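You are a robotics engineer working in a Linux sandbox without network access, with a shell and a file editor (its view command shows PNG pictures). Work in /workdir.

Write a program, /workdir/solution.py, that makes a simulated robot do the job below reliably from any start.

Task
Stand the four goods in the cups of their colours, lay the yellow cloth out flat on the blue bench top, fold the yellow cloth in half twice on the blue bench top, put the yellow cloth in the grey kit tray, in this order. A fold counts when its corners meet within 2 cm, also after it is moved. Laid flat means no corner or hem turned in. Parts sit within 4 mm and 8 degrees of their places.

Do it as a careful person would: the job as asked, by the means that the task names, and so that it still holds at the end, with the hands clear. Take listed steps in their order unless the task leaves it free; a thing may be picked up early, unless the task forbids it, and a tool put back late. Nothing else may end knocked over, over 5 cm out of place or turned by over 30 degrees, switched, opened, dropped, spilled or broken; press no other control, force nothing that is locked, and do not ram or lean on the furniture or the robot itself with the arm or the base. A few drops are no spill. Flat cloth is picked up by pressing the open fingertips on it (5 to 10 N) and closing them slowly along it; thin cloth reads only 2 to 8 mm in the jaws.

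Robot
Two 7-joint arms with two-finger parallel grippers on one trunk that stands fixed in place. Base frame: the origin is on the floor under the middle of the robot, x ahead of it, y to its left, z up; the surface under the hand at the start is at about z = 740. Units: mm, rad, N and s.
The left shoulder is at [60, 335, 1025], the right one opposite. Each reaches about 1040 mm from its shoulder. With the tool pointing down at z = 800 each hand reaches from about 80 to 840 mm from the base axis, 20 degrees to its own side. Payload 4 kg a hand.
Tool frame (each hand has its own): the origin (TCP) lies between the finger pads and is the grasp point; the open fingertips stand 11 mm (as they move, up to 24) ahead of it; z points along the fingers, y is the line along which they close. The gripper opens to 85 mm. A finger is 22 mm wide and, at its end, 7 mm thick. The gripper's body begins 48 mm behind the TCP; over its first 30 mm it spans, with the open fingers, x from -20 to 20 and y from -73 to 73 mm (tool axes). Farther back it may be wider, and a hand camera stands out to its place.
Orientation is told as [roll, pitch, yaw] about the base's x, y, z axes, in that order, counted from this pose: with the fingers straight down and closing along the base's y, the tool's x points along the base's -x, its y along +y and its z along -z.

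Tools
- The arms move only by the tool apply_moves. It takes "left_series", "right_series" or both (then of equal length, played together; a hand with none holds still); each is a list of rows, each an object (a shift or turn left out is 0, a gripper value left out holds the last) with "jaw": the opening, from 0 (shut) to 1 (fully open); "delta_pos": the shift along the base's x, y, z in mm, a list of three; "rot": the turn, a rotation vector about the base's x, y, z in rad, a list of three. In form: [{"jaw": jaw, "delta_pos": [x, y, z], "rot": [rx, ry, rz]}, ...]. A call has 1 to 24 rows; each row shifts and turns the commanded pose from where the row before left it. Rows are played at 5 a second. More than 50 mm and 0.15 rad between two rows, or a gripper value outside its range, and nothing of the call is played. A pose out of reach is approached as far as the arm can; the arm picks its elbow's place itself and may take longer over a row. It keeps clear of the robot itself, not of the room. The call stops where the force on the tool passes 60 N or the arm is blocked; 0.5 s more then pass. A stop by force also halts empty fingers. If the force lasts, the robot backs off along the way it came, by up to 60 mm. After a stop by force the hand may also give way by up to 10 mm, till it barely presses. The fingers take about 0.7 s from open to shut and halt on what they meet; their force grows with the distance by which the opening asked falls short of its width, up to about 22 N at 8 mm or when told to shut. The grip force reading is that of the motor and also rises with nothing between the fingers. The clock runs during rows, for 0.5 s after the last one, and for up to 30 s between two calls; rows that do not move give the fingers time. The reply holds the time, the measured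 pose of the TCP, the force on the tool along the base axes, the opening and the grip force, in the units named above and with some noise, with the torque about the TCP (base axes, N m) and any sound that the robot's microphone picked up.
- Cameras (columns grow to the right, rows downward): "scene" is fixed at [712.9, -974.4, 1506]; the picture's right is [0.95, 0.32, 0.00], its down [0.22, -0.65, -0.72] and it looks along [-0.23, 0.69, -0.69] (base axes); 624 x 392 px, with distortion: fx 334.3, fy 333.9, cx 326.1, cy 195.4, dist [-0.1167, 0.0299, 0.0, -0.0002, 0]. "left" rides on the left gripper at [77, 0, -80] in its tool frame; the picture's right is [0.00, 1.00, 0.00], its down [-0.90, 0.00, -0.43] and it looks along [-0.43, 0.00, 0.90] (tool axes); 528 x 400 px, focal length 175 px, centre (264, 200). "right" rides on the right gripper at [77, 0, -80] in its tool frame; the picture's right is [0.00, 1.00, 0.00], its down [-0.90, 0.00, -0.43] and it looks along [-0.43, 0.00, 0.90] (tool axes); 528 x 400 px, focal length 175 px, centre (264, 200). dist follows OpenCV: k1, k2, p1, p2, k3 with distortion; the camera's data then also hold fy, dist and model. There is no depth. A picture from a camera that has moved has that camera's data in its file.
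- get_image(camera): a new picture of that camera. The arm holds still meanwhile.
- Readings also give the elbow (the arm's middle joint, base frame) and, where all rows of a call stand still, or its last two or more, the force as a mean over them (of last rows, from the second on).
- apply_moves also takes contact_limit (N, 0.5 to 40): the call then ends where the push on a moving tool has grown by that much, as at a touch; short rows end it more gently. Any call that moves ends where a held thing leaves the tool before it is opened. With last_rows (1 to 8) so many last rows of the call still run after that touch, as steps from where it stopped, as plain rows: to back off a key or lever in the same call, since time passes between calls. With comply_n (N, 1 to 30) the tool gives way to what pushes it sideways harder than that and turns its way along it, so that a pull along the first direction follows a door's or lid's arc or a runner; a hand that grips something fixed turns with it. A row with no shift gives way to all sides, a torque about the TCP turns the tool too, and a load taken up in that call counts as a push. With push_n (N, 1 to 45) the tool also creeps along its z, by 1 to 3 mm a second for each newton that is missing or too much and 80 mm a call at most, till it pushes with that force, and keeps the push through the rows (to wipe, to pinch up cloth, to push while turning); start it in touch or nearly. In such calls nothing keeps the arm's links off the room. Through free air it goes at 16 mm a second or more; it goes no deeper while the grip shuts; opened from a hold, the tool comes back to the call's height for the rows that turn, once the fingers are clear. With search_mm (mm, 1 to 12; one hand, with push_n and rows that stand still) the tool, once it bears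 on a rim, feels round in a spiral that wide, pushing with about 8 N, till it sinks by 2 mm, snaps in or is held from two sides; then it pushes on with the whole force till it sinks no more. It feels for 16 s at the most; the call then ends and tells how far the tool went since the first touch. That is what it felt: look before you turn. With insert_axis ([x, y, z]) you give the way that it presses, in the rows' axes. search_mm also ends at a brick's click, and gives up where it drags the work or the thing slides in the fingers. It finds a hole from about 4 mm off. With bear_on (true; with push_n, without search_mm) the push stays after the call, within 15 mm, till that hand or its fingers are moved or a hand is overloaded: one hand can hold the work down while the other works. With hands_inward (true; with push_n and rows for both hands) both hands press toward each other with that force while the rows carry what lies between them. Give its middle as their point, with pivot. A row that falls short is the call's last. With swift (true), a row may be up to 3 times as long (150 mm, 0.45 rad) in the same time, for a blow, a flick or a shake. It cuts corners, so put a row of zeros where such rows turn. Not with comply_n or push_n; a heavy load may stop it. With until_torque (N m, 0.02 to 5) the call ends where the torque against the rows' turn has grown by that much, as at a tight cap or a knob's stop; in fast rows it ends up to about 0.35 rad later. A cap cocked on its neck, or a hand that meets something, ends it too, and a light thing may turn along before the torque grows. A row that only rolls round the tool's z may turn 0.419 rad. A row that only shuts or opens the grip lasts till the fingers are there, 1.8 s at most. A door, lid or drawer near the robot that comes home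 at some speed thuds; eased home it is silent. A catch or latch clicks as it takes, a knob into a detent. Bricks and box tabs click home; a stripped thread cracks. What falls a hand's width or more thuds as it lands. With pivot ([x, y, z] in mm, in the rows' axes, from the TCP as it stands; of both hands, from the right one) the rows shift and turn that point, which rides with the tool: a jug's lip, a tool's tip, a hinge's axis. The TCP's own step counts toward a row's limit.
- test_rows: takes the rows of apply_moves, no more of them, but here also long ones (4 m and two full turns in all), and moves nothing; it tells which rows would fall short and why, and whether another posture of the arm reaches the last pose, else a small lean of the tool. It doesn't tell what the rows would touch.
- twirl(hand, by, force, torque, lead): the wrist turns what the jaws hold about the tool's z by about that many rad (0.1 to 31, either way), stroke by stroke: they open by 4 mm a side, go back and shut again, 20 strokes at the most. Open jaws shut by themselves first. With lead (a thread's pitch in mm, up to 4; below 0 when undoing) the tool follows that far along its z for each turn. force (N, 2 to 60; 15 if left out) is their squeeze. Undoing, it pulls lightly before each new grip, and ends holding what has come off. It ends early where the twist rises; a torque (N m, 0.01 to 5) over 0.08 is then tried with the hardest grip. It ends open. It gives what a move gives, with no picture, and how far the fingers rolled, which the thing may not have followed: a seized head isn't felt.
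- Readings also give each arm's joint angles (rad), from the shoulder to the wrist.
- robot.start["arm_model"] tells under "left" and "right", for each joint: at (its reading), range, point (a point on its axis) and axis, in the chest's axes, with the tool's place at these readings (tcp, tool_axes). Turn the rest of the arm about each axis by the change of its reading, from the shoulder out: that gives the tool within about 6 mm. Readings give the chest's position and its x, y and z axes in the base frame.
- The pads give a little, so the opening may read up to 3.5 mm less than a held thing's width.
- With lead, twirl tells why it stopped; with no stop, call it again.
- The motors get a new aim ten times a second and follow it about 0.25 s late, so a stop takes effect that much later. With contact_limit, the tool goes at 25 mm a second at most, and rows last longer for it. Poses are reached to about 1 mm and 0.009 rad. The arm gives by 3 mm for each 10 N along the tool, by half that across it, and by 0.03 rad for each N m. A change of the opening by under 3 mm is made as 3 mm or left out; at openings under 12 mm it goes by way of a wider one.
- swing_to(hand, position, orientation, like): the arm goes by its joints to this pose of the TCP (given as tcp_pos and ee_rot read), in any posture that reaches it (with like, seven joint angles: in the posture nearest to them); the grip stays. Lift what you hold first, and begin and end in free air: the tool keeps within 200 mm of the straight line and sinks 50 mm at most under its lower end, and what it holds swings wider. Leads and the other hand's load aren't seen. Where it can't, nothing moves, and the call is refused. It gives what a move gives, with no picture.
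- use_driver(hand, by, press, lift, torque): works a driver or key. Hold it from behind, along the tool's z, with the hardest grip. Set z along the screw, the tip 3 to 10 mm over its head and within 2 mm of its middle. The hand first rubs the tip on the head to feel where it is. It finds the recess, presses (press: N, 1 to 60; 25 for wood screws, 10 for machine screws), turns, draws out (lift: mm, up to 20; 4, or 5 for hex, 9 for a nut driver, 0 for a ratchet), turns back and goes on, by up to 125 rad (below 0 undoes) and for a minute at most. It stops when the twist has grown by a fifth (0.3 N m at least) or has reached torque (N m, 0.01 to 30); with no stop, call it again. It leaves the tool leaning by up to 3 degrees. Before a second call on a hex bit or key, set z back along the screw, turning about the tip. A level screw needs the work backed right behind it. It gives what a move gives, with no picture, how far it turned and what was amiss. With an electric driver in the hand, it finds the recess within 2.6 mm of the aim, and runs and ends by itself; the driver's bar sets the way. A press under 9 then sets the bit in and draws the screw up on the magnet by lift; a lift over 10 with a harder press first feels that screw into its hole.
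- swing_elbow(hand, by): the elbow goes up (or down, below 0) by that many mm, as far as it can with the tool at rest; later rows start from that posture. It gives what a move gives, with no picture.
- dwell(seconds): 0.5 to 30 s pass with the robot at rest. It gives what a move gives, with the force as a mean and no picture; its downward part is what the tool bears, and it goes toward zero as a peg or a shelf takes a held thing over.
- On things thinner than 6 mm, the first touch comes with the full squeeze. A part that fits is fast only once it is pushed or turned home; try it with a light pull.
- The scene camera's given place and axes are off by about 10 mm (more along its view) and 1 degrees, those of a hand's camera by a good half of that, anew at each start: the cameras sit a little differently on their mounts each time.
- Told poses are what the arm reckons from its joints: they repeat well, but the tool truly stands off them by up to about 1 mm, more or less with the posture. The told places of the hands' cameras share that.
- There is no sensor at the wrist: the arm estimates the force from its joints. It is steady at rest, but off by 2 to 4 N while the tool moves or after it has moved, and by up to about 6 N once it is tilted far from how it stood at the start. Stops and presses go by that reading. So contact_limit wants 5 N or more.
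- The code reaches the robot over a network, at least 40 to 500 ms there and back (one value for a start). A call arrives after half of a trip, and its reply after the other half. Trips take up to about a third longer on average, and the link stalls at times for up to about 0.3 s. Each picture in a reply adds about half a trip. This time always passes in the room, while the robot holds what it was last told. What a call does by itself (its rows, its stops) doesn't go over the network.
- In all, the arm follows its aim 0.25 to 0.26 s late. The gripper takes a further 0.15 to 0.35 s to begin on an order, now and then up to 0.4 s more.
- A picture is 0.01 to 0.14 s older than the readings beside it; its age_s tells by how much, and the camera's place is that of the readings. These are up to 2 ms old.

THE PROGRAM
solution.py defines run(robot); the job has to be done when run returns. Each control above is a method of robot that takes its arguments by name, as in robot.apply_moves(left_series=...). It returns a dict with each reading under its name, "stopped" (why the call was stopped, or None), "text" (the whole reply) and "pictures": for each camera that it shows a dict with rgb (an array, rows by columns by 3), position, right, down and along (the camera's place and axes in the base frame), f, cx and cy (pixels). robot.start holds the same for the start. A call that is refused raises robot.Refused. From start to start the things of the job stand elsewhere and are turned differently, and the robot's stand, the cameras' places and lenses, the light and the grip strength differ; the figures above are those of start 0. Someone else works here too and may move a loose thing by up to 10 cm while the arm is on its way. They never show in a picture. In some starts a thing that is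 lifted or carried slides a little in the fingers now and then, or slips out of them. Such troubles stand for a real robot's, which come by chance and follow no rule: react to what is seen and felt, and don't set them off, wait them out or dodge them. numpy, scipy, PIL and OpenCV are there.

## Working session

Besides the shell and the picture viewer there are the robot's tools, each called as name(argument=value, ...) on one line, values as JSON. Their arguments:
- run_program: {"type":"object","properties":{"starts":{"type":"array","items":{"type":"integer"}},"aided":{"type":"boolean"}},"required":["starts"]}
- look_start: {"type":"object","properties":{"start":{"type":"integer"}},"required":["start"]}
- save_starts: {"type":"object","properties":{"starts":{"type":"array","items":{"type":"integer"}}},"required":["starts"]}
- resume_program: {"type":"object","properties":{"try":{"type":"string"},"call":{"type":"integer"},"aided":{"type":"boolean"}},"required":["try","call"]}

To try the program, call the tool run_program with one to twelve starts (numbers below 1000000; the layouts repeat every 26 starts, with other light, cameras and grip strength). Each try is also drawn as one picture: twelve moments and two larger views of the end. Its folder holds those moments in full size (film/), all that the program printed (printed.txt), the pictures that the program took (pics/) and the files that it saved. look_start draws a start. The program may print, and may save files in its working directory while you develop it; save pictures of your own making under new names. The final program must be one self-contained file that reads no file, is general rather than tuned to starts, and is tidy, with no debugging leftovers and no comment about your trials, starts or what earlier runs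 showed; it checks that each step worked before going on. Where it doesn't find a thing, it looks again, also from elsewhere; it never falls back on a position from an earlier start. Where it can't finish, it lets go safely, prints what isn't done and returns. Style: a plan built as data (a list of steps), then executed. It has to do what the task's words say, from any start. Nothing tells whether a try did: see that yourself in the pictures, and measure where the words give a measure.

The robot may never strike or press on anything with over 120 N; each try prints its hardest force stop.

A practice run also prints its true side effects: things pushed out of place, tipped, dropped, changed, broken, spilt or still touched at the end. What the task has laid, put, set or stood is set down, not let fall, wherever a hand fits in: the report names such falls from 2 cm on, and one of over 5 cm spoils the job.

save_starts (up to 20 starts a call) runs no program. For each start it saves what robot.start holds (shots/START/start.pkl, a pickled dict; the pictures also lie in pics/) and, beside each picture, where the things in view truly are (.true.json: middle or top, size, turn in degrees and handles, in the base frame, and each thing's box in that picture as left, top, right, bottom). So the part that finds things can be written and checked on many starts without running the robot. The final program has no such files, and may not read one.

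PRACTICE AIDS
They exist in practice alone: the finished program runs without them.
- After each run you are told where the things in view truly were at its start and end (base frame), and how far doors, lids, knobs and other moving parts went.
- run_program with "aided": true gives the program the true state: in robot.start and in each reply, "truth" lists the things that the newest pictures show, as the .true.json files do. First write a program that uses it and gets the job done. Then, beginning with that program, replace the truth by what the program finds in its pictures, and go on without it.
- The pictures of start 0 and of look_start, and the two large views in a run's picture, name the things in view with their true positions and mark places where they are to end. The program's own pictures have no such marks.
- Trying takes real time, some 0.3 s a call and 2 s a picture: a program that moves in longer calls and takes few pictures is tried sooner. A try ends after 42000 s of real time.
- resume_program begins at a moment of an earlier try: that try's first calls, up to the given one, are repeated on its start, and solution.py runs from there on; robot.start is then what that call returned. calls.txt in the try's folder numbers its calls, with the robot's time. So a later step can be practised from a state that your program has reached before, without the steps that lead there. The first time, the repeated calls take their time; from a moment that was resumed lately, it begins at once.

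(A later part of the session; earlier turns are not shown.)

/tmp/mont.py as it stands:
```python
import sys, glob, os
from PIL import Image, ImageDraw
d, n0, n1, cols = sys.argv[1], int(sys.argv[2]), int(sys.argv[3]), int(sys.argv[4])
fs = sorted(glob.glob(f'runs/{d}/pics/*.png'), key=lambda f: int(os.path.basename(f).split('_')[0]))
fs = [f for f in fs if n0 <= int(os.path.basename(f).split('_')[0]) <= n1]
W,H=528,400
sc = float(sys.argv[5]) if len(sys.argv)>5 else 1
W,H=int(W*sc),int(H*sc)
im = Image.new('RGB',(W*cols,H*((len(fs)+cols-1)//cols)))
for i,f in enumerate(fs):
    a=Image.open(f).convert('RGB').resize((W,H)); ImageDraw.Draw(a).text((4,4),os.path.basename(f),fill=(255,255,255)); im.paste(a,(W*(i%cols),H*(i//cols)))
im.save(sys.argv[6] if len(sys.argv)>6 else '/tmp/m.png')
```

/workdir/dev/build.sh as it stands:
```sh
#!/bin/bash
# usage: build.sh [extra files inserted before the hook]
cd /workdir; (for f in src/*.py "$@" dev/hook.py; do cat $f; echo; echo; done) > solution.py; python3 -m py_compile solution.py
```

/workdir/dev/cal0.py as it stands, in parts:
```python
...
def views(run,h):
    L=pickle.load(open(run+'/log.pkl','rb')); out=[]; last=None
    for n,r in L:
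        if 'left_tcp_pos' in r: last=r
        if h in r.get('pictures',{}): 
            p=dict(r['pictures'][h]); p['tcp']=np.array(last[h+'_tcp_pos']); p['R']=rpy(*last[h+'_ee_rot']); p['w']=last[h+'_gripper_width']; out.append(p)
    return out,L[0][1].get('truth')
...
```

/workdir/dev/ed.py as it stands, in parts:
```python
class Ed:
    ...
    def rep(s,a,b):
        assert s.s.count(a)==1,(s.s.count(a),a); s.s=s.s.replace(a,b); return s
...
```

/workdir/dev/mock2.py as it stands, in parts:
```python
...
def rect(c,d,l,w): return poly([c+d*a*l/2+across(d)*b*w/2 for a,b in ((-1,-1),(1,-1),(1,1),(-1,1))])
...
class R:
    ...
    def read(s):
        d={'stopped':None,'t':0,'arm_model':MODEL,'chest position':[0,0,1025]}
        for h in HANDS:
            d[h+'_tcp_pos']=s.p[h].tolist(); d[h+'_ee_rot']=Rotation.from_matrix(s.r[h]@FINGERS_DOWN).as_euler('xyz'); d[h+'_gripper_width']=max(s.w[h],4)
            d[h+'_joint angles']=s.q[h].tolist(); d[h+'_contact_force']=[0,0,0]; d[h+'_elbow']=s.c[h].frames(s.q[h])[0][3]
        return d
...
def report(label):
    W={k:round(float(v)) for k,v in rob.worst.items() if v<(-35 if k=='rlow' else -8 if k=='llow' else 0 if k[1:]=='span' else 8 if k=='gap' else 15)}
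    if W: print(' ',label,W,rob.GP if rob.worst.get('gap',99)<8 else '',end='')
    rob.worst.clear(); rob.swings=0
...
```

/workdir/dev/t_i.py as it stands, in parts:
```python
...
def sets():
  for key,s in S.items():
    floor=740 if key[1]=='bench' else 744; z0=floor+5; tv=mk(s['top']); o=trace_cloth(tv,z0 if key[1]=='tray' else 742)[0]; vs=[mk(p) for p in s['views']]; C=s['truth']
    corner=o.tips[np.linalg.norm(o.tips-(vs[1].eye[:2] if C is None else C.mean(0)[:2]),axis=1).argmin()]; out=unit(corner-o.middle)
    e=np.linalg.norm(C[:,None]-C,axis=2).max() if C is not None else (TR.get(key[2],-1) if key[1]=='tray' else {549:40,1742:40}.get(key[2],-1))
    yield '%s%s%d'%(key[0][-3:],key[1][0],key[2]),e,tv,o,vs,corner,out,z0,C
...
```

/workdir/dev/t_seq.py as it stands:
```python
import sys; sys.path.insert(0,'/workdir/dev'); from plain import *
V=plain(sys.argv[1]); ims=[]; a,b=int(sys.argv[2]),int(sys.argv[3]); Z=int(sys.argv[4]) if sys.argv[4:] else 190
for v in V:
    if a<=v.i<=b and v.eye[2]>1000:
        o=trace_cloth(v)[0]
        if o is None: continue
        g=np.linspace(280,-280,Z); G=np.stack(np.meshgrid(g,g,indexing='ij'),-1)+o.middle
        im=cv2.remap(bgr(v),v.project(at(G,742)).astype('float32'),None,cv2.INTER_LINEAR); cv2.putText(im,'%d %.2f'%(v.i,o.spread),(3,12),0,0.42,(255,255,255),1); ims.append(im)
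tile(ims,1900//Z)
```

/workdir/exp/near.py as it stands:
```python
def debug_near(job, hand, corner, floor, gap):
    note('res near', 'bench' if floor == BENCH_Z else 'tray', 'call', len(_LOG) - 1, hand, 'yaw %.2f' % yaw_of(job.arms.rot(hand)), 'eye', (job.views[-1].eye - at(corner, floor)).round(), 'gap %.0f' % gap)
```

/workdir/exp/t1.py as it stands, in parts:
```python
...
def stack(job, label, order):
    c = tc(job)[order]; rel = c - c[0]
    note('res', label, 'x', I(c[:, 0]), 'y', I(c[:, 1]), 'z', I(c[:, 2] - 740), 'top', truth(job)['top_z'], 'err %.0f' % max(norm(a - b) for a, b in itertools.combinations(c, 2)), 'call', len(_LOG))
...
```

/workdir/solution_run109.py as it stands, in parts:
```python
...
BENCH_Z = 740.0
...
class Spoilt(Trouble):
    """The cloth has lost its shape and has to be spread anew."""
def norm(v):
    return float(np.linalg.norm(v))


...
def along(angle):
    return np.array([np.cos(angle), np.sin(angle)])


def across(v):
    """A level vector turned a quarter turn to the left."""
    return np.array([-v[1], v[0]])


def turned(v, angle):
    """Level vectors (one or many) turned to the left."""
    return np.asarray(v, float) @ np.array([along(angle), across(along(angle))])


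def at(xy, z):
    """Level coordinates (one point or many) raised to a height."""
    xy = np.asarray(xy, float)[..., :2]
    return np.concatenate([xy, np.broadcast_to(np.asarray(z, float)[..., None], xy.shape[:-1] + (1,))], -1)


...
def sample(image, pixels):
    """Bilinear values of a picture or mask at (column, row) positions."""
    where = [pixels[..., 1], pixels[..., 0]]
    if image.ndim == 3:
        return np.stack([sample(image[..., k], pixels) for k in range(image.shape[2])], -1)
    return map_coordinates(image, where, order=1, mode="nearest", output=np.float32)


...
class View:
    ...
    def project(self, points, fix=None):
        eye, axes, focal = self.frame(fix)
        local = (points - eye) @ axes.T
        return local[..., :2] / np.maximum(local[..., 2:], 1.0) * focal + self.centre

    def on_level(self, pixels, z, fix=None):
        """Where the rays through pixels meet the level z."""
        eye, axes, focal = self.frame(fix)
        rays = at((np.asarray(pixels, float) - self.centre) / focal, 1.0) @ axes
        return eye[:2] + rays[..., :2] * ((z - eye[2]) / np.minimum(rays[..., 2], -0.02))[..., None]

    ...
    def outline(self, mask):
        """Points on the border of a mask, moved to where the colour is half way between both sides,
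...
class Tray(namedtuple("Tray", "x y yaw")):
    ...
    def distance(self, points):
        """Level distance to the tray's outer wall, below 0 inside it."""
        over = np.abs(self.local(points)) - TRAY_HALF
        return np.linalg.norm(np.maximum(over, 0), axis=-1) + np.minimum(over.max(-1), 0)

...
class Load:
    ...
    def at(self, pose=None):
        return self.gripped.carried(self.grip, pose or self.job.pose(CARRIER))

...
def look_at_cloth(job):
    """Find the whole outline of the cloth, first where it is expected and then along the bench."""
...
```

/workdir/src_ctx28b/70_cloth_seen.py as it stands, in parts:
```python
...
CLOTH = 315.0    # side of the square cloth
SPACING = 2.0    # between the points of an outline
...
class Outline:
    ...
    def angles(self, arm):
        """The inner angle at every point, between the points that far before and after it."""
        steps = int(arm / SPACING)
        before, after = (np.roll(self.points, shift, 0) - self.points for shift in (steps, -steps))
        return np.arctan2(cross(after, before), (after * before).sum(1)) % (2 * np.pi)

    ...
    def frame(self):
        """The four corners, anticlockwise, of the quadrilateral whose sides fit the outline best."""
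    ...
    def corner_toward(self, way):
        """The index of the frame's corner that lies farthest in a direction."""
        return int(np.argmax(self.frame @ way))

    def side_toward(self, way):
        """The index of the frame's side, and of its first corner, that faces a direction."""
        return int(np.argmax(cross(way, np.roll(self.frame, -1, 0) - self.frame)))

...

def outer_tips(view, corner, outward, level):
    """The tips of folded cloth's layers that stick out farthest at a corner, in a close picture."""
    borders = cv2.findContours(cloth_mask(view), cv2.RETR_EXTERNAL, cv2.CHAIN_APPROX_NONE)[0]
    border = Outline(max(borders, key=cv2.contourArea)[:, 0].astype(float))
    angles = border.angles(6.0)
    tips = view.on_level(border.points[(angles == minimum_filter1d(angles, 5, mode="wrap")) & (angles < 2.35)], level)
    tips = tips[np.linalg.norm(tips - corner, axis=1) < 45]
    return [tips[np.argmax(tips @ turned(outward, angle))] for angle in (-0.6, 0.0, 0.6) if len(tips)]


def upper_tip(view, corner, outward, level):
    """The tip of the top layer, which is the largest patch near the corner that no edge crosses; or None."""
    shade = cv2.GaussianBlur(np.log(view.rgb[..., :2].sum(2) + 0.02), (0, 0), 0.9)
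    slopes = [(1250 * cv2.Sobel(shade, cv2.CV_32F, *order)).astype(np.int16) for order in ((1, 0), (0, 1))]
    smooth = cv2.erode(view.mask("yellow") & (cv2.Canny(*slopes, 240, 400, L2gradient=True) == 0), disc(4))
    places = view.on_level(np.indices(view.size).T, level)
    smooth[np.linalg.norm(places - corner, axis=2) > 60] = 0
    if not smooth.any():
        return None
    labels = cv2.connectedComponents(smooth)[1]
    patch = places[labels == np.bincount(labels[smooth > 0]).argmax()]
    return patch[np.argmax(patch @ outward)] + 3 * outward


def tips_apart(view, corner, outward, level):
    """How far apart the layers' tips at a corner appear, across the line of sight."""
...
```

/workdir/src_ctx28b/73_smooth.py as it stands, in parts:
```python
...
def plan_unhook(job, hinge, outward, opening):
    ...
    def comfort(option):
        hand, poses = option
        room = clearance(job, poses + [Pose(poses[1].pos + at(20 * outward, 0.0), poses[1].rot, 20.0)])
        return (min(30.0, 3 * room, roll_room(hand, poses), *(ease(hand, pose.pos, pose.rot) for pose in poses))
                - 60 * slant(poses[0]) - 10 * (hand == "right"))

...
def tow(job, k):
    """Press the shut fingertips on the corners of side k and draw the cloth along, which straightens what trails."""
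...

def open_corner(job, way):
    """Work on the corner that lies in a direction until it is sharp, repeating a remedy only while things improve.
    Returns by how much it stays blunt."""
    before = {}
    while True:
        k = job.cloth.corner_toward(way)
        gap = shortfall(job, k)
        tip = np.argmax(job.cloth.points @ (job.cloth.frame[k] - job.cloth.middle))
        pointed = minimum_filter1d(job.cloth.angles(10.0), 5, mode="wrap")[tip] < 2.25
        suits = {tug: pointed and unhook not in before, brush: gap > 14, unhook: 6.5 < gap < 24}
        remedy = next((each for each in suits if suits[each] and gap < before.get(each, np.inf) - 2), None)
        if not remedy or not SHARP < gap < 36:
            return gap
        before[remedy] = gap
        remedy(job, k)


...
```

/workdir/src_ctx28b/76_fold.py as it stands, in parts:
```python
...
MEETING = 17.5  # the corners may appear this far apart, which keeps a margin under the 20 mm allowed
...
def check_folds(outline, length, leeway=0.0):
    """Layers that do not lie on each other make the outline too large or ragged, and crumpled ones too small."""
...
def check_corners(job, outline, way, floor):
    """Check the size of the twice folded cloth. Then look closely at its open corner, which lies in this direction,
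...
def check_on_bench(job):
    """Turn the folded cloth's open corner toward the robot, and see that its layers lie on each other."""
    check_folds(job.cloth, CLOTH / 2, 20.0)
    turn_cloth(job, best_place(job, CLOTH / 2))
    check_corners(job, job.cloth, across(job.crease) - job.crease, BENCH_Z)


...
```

View /workdir/view/a.png

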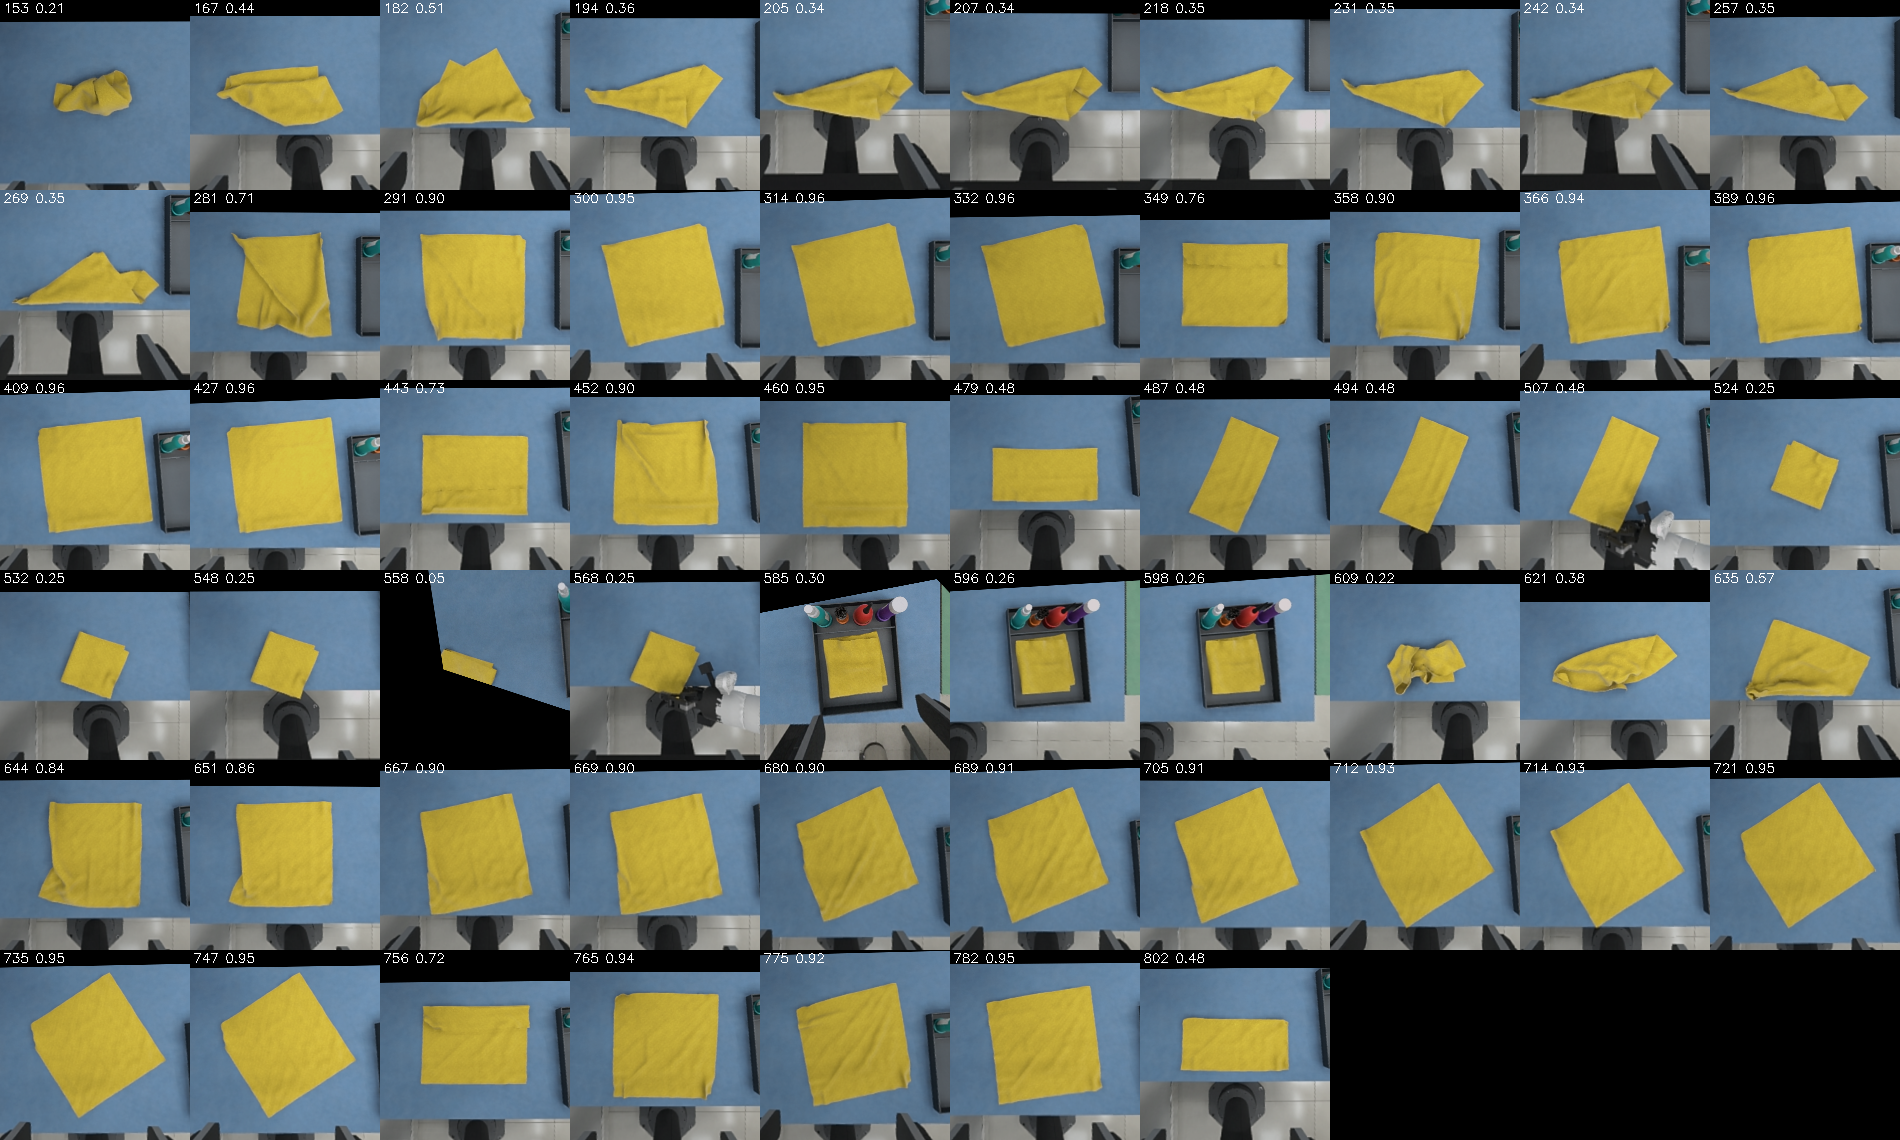

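```bash
cd /workdir && sed -n 335,372p runs/109_start201/calls.txt | cut -c1-170; ls runs/109_start201/; python3 /tmp/mont.py 109_start201 366 410 5 0.7; grep -n "def open_hands" -A22 src/72_cloth_hands.py | cut -d- -f2-; grep -n "def hand_gap" -B14 -A12 src/20_arms.py | cut -d- -f2-; grep -n "def obstacles" -A12 src/50_job.py | cut -d- -f2-
```

```text
335 766.5 s apply_moves
336 768.0 s apply_moves
337 771.9 s apply_moves
338 775.8 s apply_moves
339 776.2 s get_image
340 779.1 s apply_moves
341 779.5 s get_image
342 783.6 s apply_moves
343 787.2 s apply_moves
344 789.2 s apply_moves
345 791.1 s apply_moves
346 793.7 s apply_moves
347 796.3 s apply_moves
348 797.4 s swing_elbow
349 798.8 s apply_moves
350 800.9 s apply_moves
351 801.9 s apply_moves
352 803.0 s swing_elbow
353 806.8 s apply_moves
354 808.5 s apply_moves
355 809.9 s apply_moves
356 813.9 s apply_moves
357 817.7 s apply_moves
358 818.0 s get_image
359 821.5 s apply_moves
360 821.9 s get_image
361 825.2 s apply_moves
362 825.6 s get_image
363 828.1 s apply_moves
364 828.5 s get_image
365 831.8 s apply_moves
366 833.8 s apply_moves
367 835.7 s apply_moves
368 838.3 s apply_moves
369 841.6 s apply_moves
370 843.7 s apply_moves
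371 847.2 s apply_moves
372 849.0 s apply_moves
calls.txt
film
film.png
pics
printed.txt
solution.py
283:def open_hands(job, shifts, opening):
    """Open the fingers while the hands shift by their level vectors, and lift them off."""
    here = {hand: job.arms.pos(hand) for hand in shifts}
    legs = [{hand: Pose(here[hand] + share * at(shift, 0.0), None, share * opening) for hand, shift in shifts.items()}
            for share in (1 / 3, 2 / 3, 1, 1)]
    job.go(*legs)
    job.draw_back({**{hand: Pose(here[hand] + at(1.3 * shift, 70.0)) for hand, shift in shifts.items()}, "step": 24})


def free_hands(job):
    """Set down whatever cloth the hands still hold, where the bench is clear, and open them."""
    hands = holding(job)
    empty = [hand for hand in HANDS if hand not in hands]
    if empty:
        job.arms.move({hand: Pose(jaw=45.0) for hand in empty}, {}, {hand: job.rise(hand)[hand] for hand in empty})
    if hands:
        job.arms.move({"left": Pose(), **{hand: PARKED[hand] for hand in empty}})
        hold = Hold({hand: Grip(job.arms.tip(hand)[:2], yaw_of(job.arms.rot(hand)), 0.0, splay=0.15) for hand in hands})
        height = max(job.arms.tip(hands[0])[2] - BENCH_Z, 250.0 * job.overhang)
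        if height > 70:
            lay = plan_landings(job, [np.pi / 2], 200, 300, height, [300], [1])[0]
            stops = [Stop(hold.middle, height, 0.0)] + lay.stops
            job.arms.move(*(hold.leg(stop._replace(heading=hold.heading)) for stop in stops))
125:    def obstacles(self, without=None):
        """Points on the tray and on the goods."""
        ahead, left = (np.linspace(-half, half, int(half / 4)) for half in TRAY_HALF)
        rim = [self.tray.point(u, v) for u in ahead for v in left[[0, -1]]]
        rim += [self.tray.point(u, v) for u in (ahead[0], CUP_ROW - 35, ahead[-1]) for v in left]
        cups = [self.tray.cup(colour) + (radius + 2) * circle(16) for colour, (_, radius) in CUPS.items()]
        goods = [placing.cloud() for colour, placing in self.goods.items() if colour != without]
        return np.concatenate([at(rim, TRAY_RIM_Z), at(np.concatenate(cups), CUP_RIM_Z)] + goods)

    def resting(self, hand):
        """A pose high up at the hand's own side, out of the other hand's way."""
        y = min(self.bench.left - 190, 340.0) if hand == "left" else -400.0
        return Pose(np.array([400.0, y, 1080.0]), tool(SIDE[hand] * 1.2), JAW_MAX)
```

View /tmp/m.png

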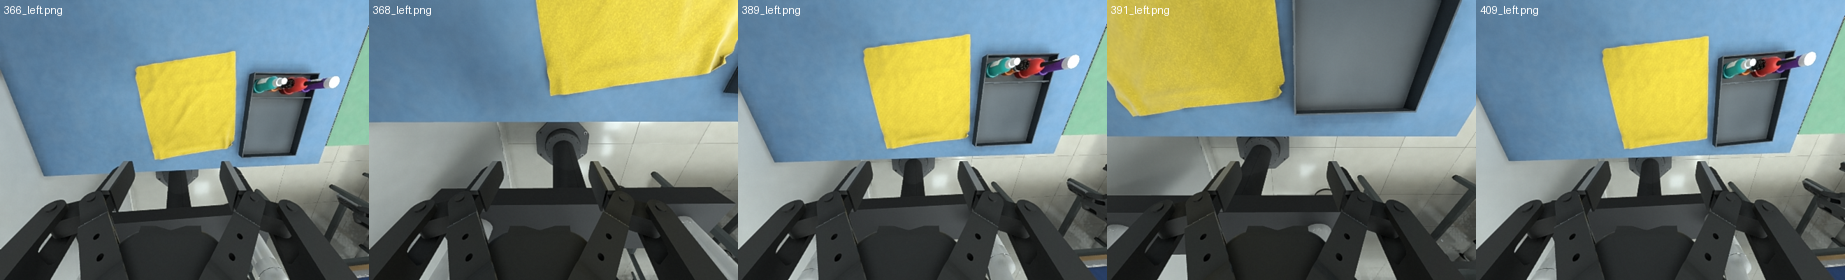

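```bash
cd /workdir && cat > /tmp/e.py <<'EOF'
import sys; sys.path.insert(0,'dev')
from ed import Ed
with Ed('src/73_smooth.py') as e:
    e.rep('''        return (min(30.0, 3 * room, roll_room''','''        return (min(30.0, 6 * room, roll_room''')
    e.rep('''def open_corner(job, way):''','''def make_room(job, corner):
    """Tow the cloth away from the tray or from the bench's edge, if this corner lies too close to be worked on."""
    if job.tray.distance(corner) < 55:
        tow(job, job.cloth.side_toward(along(np.pi / 2)))
    elif corner[0] < job.bench.near + 15:
        tow(job, job.cloth.side_toward(along(0.0)))


def open_corner(job, way):''')
    e.rep('''        before[remedy] = gap
        remedy(job, k)''','''        before[remedy] = gap
        make_room(job, job.cloth.frame[k])
        remedy(job, job.cloth.corner_toward(way))''')
with Ed('src/70_cloth_seen.py') as e:
    e.rep('''def outer_tips(view, corner, outward, level):
    """The tips of folded cloth's layers that stick out farthest at a corner, in a close picture."""''','''def brightness(view):
    """The logarithm of a picture's red and green light."""
    return np.log(view.rgb[..., :2].sum(2) + 0.02)


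def deepest_shadow(view, outline):
    """By what share the darkest place within the outline is darker than the cloth around it."""
    steps = np.arange(-130.0, 130.0, SPACING)
    grid = outline.middle + np.stack(np.meshgrid(steps, steps), -1)
    shade = cv2.GaussianBlur(sample(brightness(view), view.project(at(grid, BENCH_Z + 5))), (0, 0), 1.0)
    inner = (np.apply_along_axis(outline.depth, 2, grid) > 8).astype(np.float32)
    around = cv2.GaussianBlur(shade * inner, (0, 0), 10) / (cv2.GaussianBlur(inner, (0, 0), 10) + 1e-6)
    return float(((around - shade) * inner).max())


def outer_tips(view, corner, outward, level):
    """The tips of folded cloth's layers that stick out at a corner, in a close picture."""''')
    e.rep('''    angles = border.angles(6.0)
    tips = view.on_level(border.points[(angles == minimum_filter1d(angles, 5, mode="wrap")) & (angles < 2.35)], level)
    tips = tips[np.linalg.norm(tips - corner, axis=1) < 45]
    return [tips[np.argmax(tips @ turned(outward, angle))] for angle in (-0.6, 0.0, 0.6) if len(tips)]
''','''    angles = border.angles(6.0)
    tips = view.on_level(border.points[(angles == minimum_filter1d(angles, 5, mode="wrap")) & (angles < 2.35)], level)
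    tips = tips[np.linalg.norm(tips - corner, axis=1) < 45]
    farthest = [tips[np.argmax(tips @ turned(outward, angle))] for angle in (-0.6, 0.0, 0.6) if len(tips)]
    return farthest + [tip for tip in tips if norm(tip - corner) < 30]
''')
    e.rep('''cv2.GaussianBlur(np.log(view.rgb[..., :2].sum(2) + 0.02), (0, 0), 0.9)''','''cv2.GaussianBlur(brightness(view), (0, 0), 0.9)''')
EOF
python3 /tmp/e.py; grep -n "def look_at_cloth" -A26 src/*.py | cut -d- -f3-; grep -n "def look\b" -A14 src/50_job.py | cut -d- -f2-; grep -n "def __init__" -A16 src/50_job.py | cut -d- -f2-; grep -n "brightness" src/*.py | cut -c1-100; python3 dev/t_seq.py 109_start204 250 424
```

```text
src/72_cloth_hands.py:66:def look_at_cloth(job, label="seen"):
    """Find the whole outline of the cloth, first where it is expected and then along the bench."""
    job.unwind()
    bench, xy, outline = job.bench, job.cloth_place, None
    places = [np.array([(bench.near + bench.far) / 2 - 60, bench.left - y]) for y in (300, 550, 750)]
    for distance in (420, 460, 500, 500, 500, 500):
        xy = np.clip(xy, [300, -200], [720, bench.left - 200])
        job.shift(with_parked({"left": overhead(xy, distance)}))
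        outline, whole = trace_cloth(job.look("left"))
        if whole or not outline and not places:
            break
        xy = outline.middle if outline else places.pop(0)
    if not outline:
        raise Trouble("the cloth was not found")
    job.cloth, job.cloth_place = outline, outline.middle
    debug_tell(job, label, job.cloth)


def cloth_room(job, points):
    """How far points lie inside the part of the bench where the hands can work on the cloth."""
    cups = np.array([job.tray.cup(colour) for colour in CUPS])
    to_cups = np.linalg.norm(points[..., None, :] - cups, axis=-1).min(-1)
    to_edges = (job.bench.margins(points) - [20, 60, 12, 130]).min(-1)
    return np.min([to_edges, job.tray.distance(points) - 40, to_cups - 95], 0)


def clearance(job, poses):
63:    def look(self, hand):
        picture = self.robot.get_image(camera=hand)["pictures"][hand]
        self.views = self.views[-15:] + [View(hand, self.cameras[hand], picture, self.arms.pos(hand))]
        return self.views[-1]

    def pose(self, hand):
        return Pose(self.arms.pos(hand), self.arms.rot(hand), self.arms.opening(hand))

    def go(self, *legs, **options):
        """Move, and treat any stop as trouble."""
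        stopped = self.arms.move(*legs, **options)
        if stopped:
            raise Trouble(stopped)

    def draw_back(self, leg):
45:    def __init__(self, robot):
        self.robot, self.arms = robot, Arms(robot)
        self.cameras, self.views = {}, []
        for hand in HANDS:
            picture = robot.start["pictures"][hand]
            self.cameras[hand] = Camera(picture, self.arms.pos(hand))
            self.cameras[hand].balance(picture)
            self.views.append(View(hand, self.cameras[hand], picture, self.arms.pos(hand)))
        self.bench = self.tray = None
        self.goods, self.load = {}, None
        self.seated, self.lost, self.upset = set(), set(), set()    # colours of goods
        self.heap = np.zeros((0, 3))
        self.cloth = self.crease = None      # the cloth's outline, and the side of it that is its last fold
        self.loose_corner = None             # where its four corners lie on each other
        self.cloth_place = np.array([500.0, 200.0])
        self.overhang = False                # whether held cloth may hang beyond the bench's edge
        self.missed_folds = 0
src/45_goods_seen.py:122:        """How well the picture's brightness at a placing's head suits the 
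src/70_cloth_seen.py:151:def brightness(view):
src/70_cloth_seen.py:160:    shade = cv2.GaussianBlur(sample(brightness(view), view.project(at(grid,
src/70_cloth_seen.py:179:    shade = cv2.GaussianBlur(brightness(view), (0, 0), 0.9)
```

View /workdir/view/a.png

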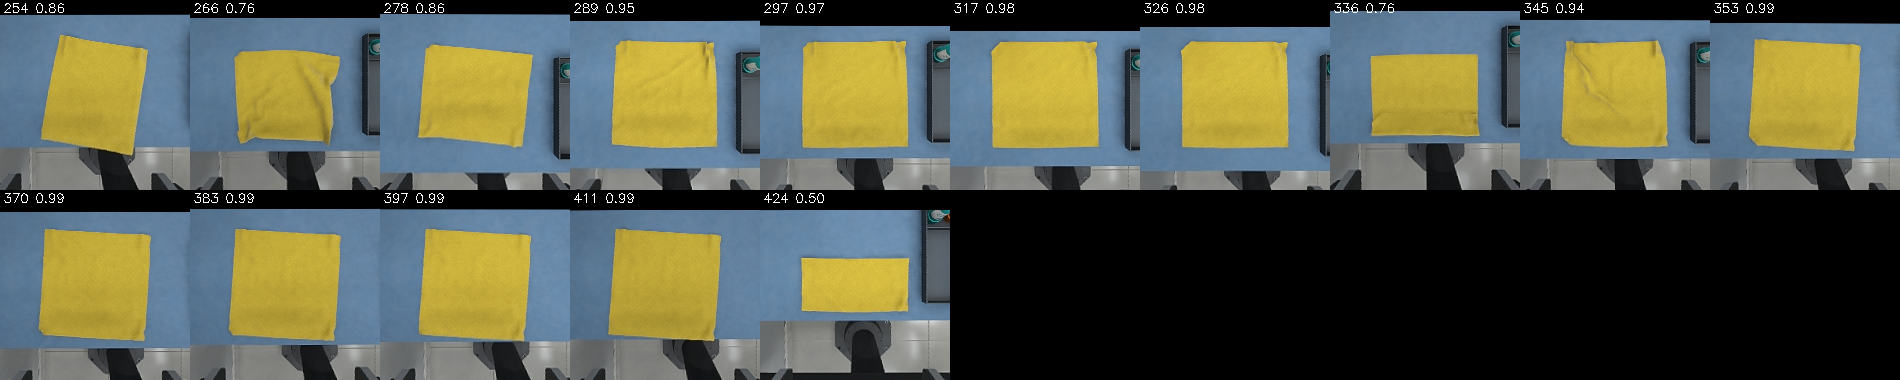

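```bash
cd /workdir && cat > /tmp/e.py <<'EOF'
import sys; sys.path.insert(0,'dev')
from ed import Ed
with Ed('src/73_smooth.py') as e:
    e.rep('''    """Tow the cloth away from the tray or from the bench's edge, if this corner lies too close to be worked on."""''','''    """Tow the cloth away from the tray or from the bench's edge, if it lies too close for work on this corner."""''')
    e.rep('''    elif corner[0] < job.bench.near + 15:''','''    elif job.cloth.frame[:, 0].min() < job.bench.near + 12:''')
with Ed('src/70_cloth_seen.py') as e:
    e.rep('''"""By what share the darkest place within the outline is darker than the cloth around it."""''','''"""By how much the brightness within the outline falls below that of the cloth around, at most."""''')
with Ed('src/76_fold.py') as e:
    e.rep('''    """Turn the folded cloth's open corner toward the robot, and see that its layers lie on each other."""''','''    """Turn the folded cloth's open corner toward the robot, and see that its layers lie on each other. Rumples can
    hide a stray corner. They show by their shadows, which harsh light deepens, so more is allowed if they recur."""''')
    e.rep('''    check_corners(job, job.cloth, across(job.crease) - job.crease, BENCH_Z)
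''','''    shadow = deepest_shadow(job.views[-1], job.cloth)
    check_corners(job, job.cloth, across(job.crease) - job.crease, BENCH_Z)
    if shadow > 0.25 + 0.06 * job.rumpled_folds:
        job.rumpled_folds += 1
        raise Spoilt("the folded cloth is rumpled")
''')
with Ed('src/50_job.py') as e:
    e.rep('self.missed_folds = 0','self.missed_folds = self.rumpled_folds = 0')
EOF
python3 /tmp/e.py; cat > dev/t_l.py <<'EOF'
import sys; sys.path.insert(0,'/workdir/dev'); from t_i import *
out_=[]; T=0
for n,e,tv,o,vs,corner,out,z0,C in sets():
    g=np.median([tips_apart(v,corner,out,z0) for v in vs]); t=time.time(); d=deepest_shadow(tv,o) if n[3]=='b' else 0; T=max(T,time.time()-t)
    try: check_folds(o,CLOTH/2); sz=False
    except Spoilt: sz=True
    rej=g>MEETING or d>0.25 or sz
    if (e>=20)!=rej and (e>0 or rej): out_.append('%s %s e%.0f g%.0f d%.2f %s'%('REJ' if rej else 'MISS',n,e,g,d,'size'*sz))
    if e>35: print(n,e,round(g),round(d,2),sz)
print('\n'.join(out_),T)
EOF
python3 dev/t_l.py; sed -n 1,200p dev/mock2.py | head -40
```

```text
170t509 37.26929030716845 38 0 False
176t345 45.2658811910251 13 0 True
197b549 40 1 0.28 False
197t606 42 13 0 False
202b1742 40 7 0.44 False
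202t1792 49.5 18 0 False
REJ 135t509 e19 g18 d0.00 
REJ 179b338 e15 g15 d0.28 
MISS 179t376 e22 g17 d0.00 
MISS 180b429 e21 g6 d0.09 
MISS 183b473 e21 g8 d0.14 
MISS 184b305 e20 g13 d0.17 
REJ 195b490 e-1 g20 d0.13 
REJ 197b306 e-1 g18 d0.09 
MISS 197t606 e42 g13 d0.00 
REJ 199t400 e-1 g19 d0.00 
REJ 201t588 e-1 g24 d0.00 
REJ 202t469 e-1 g18 d0.00 
REJ 202t1180 e-1 g32 d0.00 
REJ 203b431 e-1 g8 d0.32  0.10860466957092285
# kinematic dry run of the cloth stage with scripted outlines: catches code errors, reports reach and arm gaps
import sys,os; os.chdir('/tmp'); src=open('/workdir/solution.py').read(); exec(compile(src,'solution.py','exec'))
def poly(P):
    P=np.array(P,float); return Outline(np.concatenate([np.linspace(a,b,60,endpoint=False) for a,b in zip(P,np.roll(P,-1,0))]))
def rect(c,d,l,w): return poly([c+d*a*l/2+across(d)*b*w/2 for a,b in ((-1,-1),(1,-1),(1,1),(-1,1))])
import pickle; MODEL=pickle.load(open('/workdir/dev/ik.pkl','rb'))[0]
class R:
    class Refused(Exception): pass
    def __init__(s):
        s.c={h:Chain(MODEL[h],[0,0,1025]) for h in HANDS}; s.q={h:s.c[h].at.copy() for h in HANDS}; s.swings=0
        s.p={h:s.c[h].tcp+[0,0,1025] for h in HANDS}; s.r={h:np.array(MODEL[h]['tool_axes']).T for h in HANDS}; s.w={h:85.0 for h in HANDS}; s.start=s.read(); s.worst={}; s.rows=0
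    def read(s):
        d={'stopped':None,'t':0,'arm_model':MODEL,'chest position':[0,0,1025]}
        for h in HANDS:
            d[h+'_tcp_pos']=s.p[h].tolist(); d[h+'_ee_rot']=Rotation.from_matrix(s.r[h]@FINGERS_DOWN).as_euler('xyz'); d[h+'_gripper_width']=max(s.w[h],4)
            d[h+'_joint angles']=s.q[h].tolist(); d[h+'_contact_force']=[0,0,0]; d[h+'_elbow']=s.c[h].frames(s.q[h])[0][3]
        return d
    def settle(s,h):
        c=s.c[h]; Q=np.eye(3)
        for own in turn(c.axes*(s.q[h]-c.at)[:,None]): Q=Q@own
        Q=Q@np.array(MODEL[h]['tool_axes']).T; s.q[h]=c.after(s.q[h],dict(delta_pos=s.p[h]-c.frames(s.q[h])[2],rot=Rotation.from_matrix(s.r[h]@Q.T).as_rotvec()))
    def swing_elbow(s,hand,by):
        c=s.c[hand]; s.swings+=1
        for _ in range(200):
            P,A,t=c.frames(s.q[hand]); n=np.linalg.svd(np.c_[np.cross(A,t-P)/1000,A].T)[2][-1]*0.03
            z=[c.frames(s.q[hand]+k*n)[0][3][2] for k in (0,1,-1)]; k=np.argmax(z)
            if k==0: break
            s.q[hand]=s.q[hand]+n*(0,1,-1)[k]
        s.settle(hand); return s.read()
    def swing_to(s,hand,**k):
        print(' SWING',hand,end=''); s.q[hand]=s.c[hand].at.copy(); s.p[hand]=s.c[hand].tcp+[0,0,1025]; s.r[hand]=np.array(MODEL[hand]['tool_axes']).T; return s.read()
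    def apply_moves(s,**k):
        n=len(k.get('left_series') or k['right_series']); assert n<=24
        for i in range(n):
            s.rows+=1
            for h in HANDS:
                if h+'_series' in k:
                    row=k[h+'_series'][i]; assert norm(row['delta_pos'])<=50 and norm(row['rot'])<=0.15
                    s.p[h]=s.p[h]+row['delta_pos']; s.r[h]=turn(row['rot'])@s.r[h]; s.w[h]=row.get('jaw',s.w[h]/85)*85
                    s.q[h]=s.c[h].after(s.q[h],row); s.settle(h)
```

```bash
cd /workdir && dev/build.sh exp/dbg.py exp/near.py && (timeout 200 python3 dev/mock2.py 2>&1 | tail -3 | cut -c1-200); sed -n 48,90p dev/mock2.py | cut -c1-220
```

```text
                                       ~~~~~~~~~~~~~~^^^^^
  File "solution.py", line 2829, in check_on_bench
AttributeError: 'Job' object has no attribute 'views'
def report(label):
    W={k:round(float(v)) for k,v in rob.worst.items() if v<(-35 if k=='rlow' else -8 if k=='llow' else 0 if k[1:]=='span' else 8 if k=='gap' else 15)}
    if W: print(' ',label,W,rob.GP if rob.worst.get('gap',99)<8 else '',end='')
    rob.worst.clear(); rob.swings=0
def debug(*a): pass
def note(*a): pass
def debug_tell(job,label,*a):
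    if label=="stowed": debug_look(job,"",label)
def tips_apart(*a): return 0
def debug_near(job,hand,corner,floor,gap): print(' %s%.1f/%d'%(hand[0],wrap(yaw_of(job.arms.rot(hand))),(job.arms.pos(hand)+job.arms.rot(hand)@CAMERA_PLACE)[2]-floor),end=''); report('N')
def debug_look(job,h,label):
    report(label)
    if os.environ.get('Q'): print(label,rob.q['left'][3:].round(2),rob.q['right'][3:].round(2))
C={}
_slide=plan_slide
def plan_slide(job,goals,angle):
    t=time.time(); g,path=_slide(job,goals,angle); C['c']=g-3*unit(g-C['c']); C['d']=along(heading(C['d'])+angle+0.02)
    if os.environ.get('Q'): print('slide',list(path[0]),g.round(),round(angle,2),max(slant(p) for q in path for p in q.values()),round(time.time()-t,2))
    return g,path
import time
_pa=press_along
def press_along(job,path):
    _pa(job,path)
    if job.arms.pos('right')[2]<800 and 'right' not in path[0]: C['c']=C['c']+0.9*(path[-1]['left'].pos-path[0]['left'].pos)[:2]
def trace_cloth(view,level=0): return rect(C['c'],C['d'],157,C['l']),True
_leave=slip_out
def slip_out(job):
    _leave(job)
    if C['l']>200: a=-across(C['d']); C.update(c=C['c']+79*a,d=-a,l=157)
    else: C.update(c=job.tray.point(CLOTH_BAY,0),d=along(job.tray.yaw))
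def debug(*a):
    if a[0]=='stow': print(' stow',str(a[1]).replace(' ',''),round(a[2]),end='')
    if a[0]=='awayx': print(' [%.1f %.2f %d %d]'%(a[1],max(a[2]),a[3],a[4]),end='')
_oh=open_hands
def open_hands(job,*a):
    if len(a[0])==1: print(' %s%.2f'%(list(a[0])[0][0],slant(job.pose(list(a[0])[0]))),end=''); return _oh(job,*a)
    print(' end lean %.2f clear %d'%(slant(job.pose('left')),clearance(job,[job.pose(h)._replace(jaw=24.,pos=job.pose(h).pos+[14,0,0]) for h in HANDS])),end=''); _oh(job,*a); C.update(c=job.tray.point(CLOTH_BAY,0),d=alon
_tc=take_crease
def take_crease(job,sheet):
    r=_tc(job,sheet); print(' y0 %d lean %.2f'%(sheet.near_open[1],slant(job.pose('left'))),end=''); return r
def find_tray(job): job.look_from('right',viewpoint('right',job.tray.point(53,0),1000,facing('right',job.tray.point(53,0),0.3),0.1))
Job.look=lambda s,h:type('V',(),dict(eye=np.zeros(3)))
for b,t in sorted(set(pickle.load(open('/workdir/dev/layouts.pkl','rb')))):
```

```bash
cd /workdir && sed -i 's/^Job.look=lambda/Job.views=[0]; Job.rumpled_folds=0\ndef deepest_shadow(*a): return 0.1\nJob.look=lambda/' dev/mock2.py && sed -n '93,110p' dev/mock2.py | cut -c1-260 && (timeout 250 python3 dev/mock2.py 2>&1 | tail -2 | cut -c1-200)
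```

```text
    rob=R(); job=Job.__new__(Job); job.robot=rob; job.arms=Arms(rob); job.bench=Bench(*b); job.arms.side_wall=b[3]
    job.goods={}; job.seated=set(GOODS); job.lost=set(); job.load=None; job.overhang=False; set_tray(job,Tray(*t))
    C.update(c=np.array([b[0]+95,max(t[1]+108+190,0) if t[2]==0 else 230.]),d=along(0.0),l=315); job.crease=C['d']; job.cloth_place=C['c']
    print(int(b[0]),int(b[3]),end=''); look_at_cloth(job); rob.worst.clear(); rob.swings=0
    if os.environ.get('H'):
        _t=trace_cloth; c=np.array([b[0]+205,max(t[1]+108+200,0) if t[2]==0 else 240.]); trace_cloth=lambda *a:(rect(c,along(0.1),315,315),True)
        for k in range(4): look_at_cloth(job); unhook(job,k)
        trace_cloth=_t; print(); continue
    try: fold_again(job); report('F'); check_on_bench(job); stow_cloth(job); job.shift(PARKED); report('S')
    except Trouble as e: print('TROUBLE',e,end='')
    print()
416 544 y0 43 lean 0.00 l0.4/68 l0.4/68 l0.4/68 y0 5 lean 0.00 stow (8,(0.7,0.9)) 25 r2.4/68 r2.4/72 r2.4/76
416 644 y0 143 lean 0.00 l0.9/68 l0.9/68 l0.9/68 y0 85 lean 0.00 stow (8,(0.7,0.9)) 25 r2.4/68 r2.4/72 r2.4/76
```

```bash
cd /workdir && python3 - <<'EOF'
s=open('dev/mock2.py').read()
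s=s.replace("""    if os.environ.get('H'):""","""    if os.environ.get('M'):
        _t=trace_cloth; c=np.array([b[0]+(172 if os.environ['M']=='e' else 230),t[1]+108+(260 if os.environ['M']=='e' else 195) if t[2]==0 else 240.]); job.cloth_place=c
        trace_cloth=lambda *a:(rect(job.cloth_place,along(0.1),315,315),True); shortfall=lambda job,k:12.0; debug_stroke=lambda *a:None
        look_at_cloth(job); open_corner(job,np.array([-1.0,-1.0])); print(' moved',(job.cloth.middle-c).round(),end=''); report('M')
        trace_cloth=_t; print(); continue
    if os.environ.get('H'):""")
open('dev/mock2.py','w').write(s)
EOF
M=t timeout 250 python3 dev/mock2.py 2>&1 | cut -c1-130 > /tmp/a.txt & M=e timeout 250 python3 /workdir/dev/mock2.py 2>&1 | cut -c1-130 > /tmp/b.txt; wait; paste /tmp/a.txt /tmp/b.txt
```

```text
216 544 moved [-0. -0.]	216 544 r0.00 moved [-0. -0.]
216 544 l0.00 moved [-9. 90.]	216 544 l0.00 moved [90.  9.]
266 494 l0.00 moved [-9. 90.]	266 494 l0.00 moved [90.  9.]
266 544 l0.00 moved [-9. 90.]	266 544 l0.00 moved [90.  9.]
316 494 l0.00 moved [-9. 90.]	316 494 l0.00 moved [90.  9.]
316 544 l0.00 moved [-9. 90.]	316 544 l0.00 moved [90.  9.]
316 644 l0.00 moved [-7. 65.]	316 644 l0.00 moved [90.  9.]
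366 494  hook1 {'gap': -6} (array([713., 212., 844.]), array([432., 164., 844.])) l0.00 moved [-9. 90.]	366 494 l0.00 moved [90.  9.]
366 544 l0.00 moved [-9. 90.]	366 544 l0.00 moved [90.  9.]
366 594 l0.00 moved [-9. 90.]	366 594 l0.00 moved [90.  9.]
416 494 l0.00 moved [-9. 90.]	416 494 l0.00 moved [90.  9.]
416 544 l0.00 moved [-9. 90.]	416 544 l0.00 moved [90.  9.]
416 644  hook1 {'gap': -10} (array([762., 362., 845.]), array([479., 309., 845.])) l0.00 moved [-9. 90.]	416 644 l0.00 moved [90.  9.]
```

```bash
cd /workdir && python3 dev/final.py && cp -r src src_ctx29 && diff solution_run109.py solution.py | grep -c '^[<>]' && python3 -c "import solution; print('imports')"
```

```text
2918 lines; 0 over 120; 0 over 125; 0 over 130;
44
imports
```

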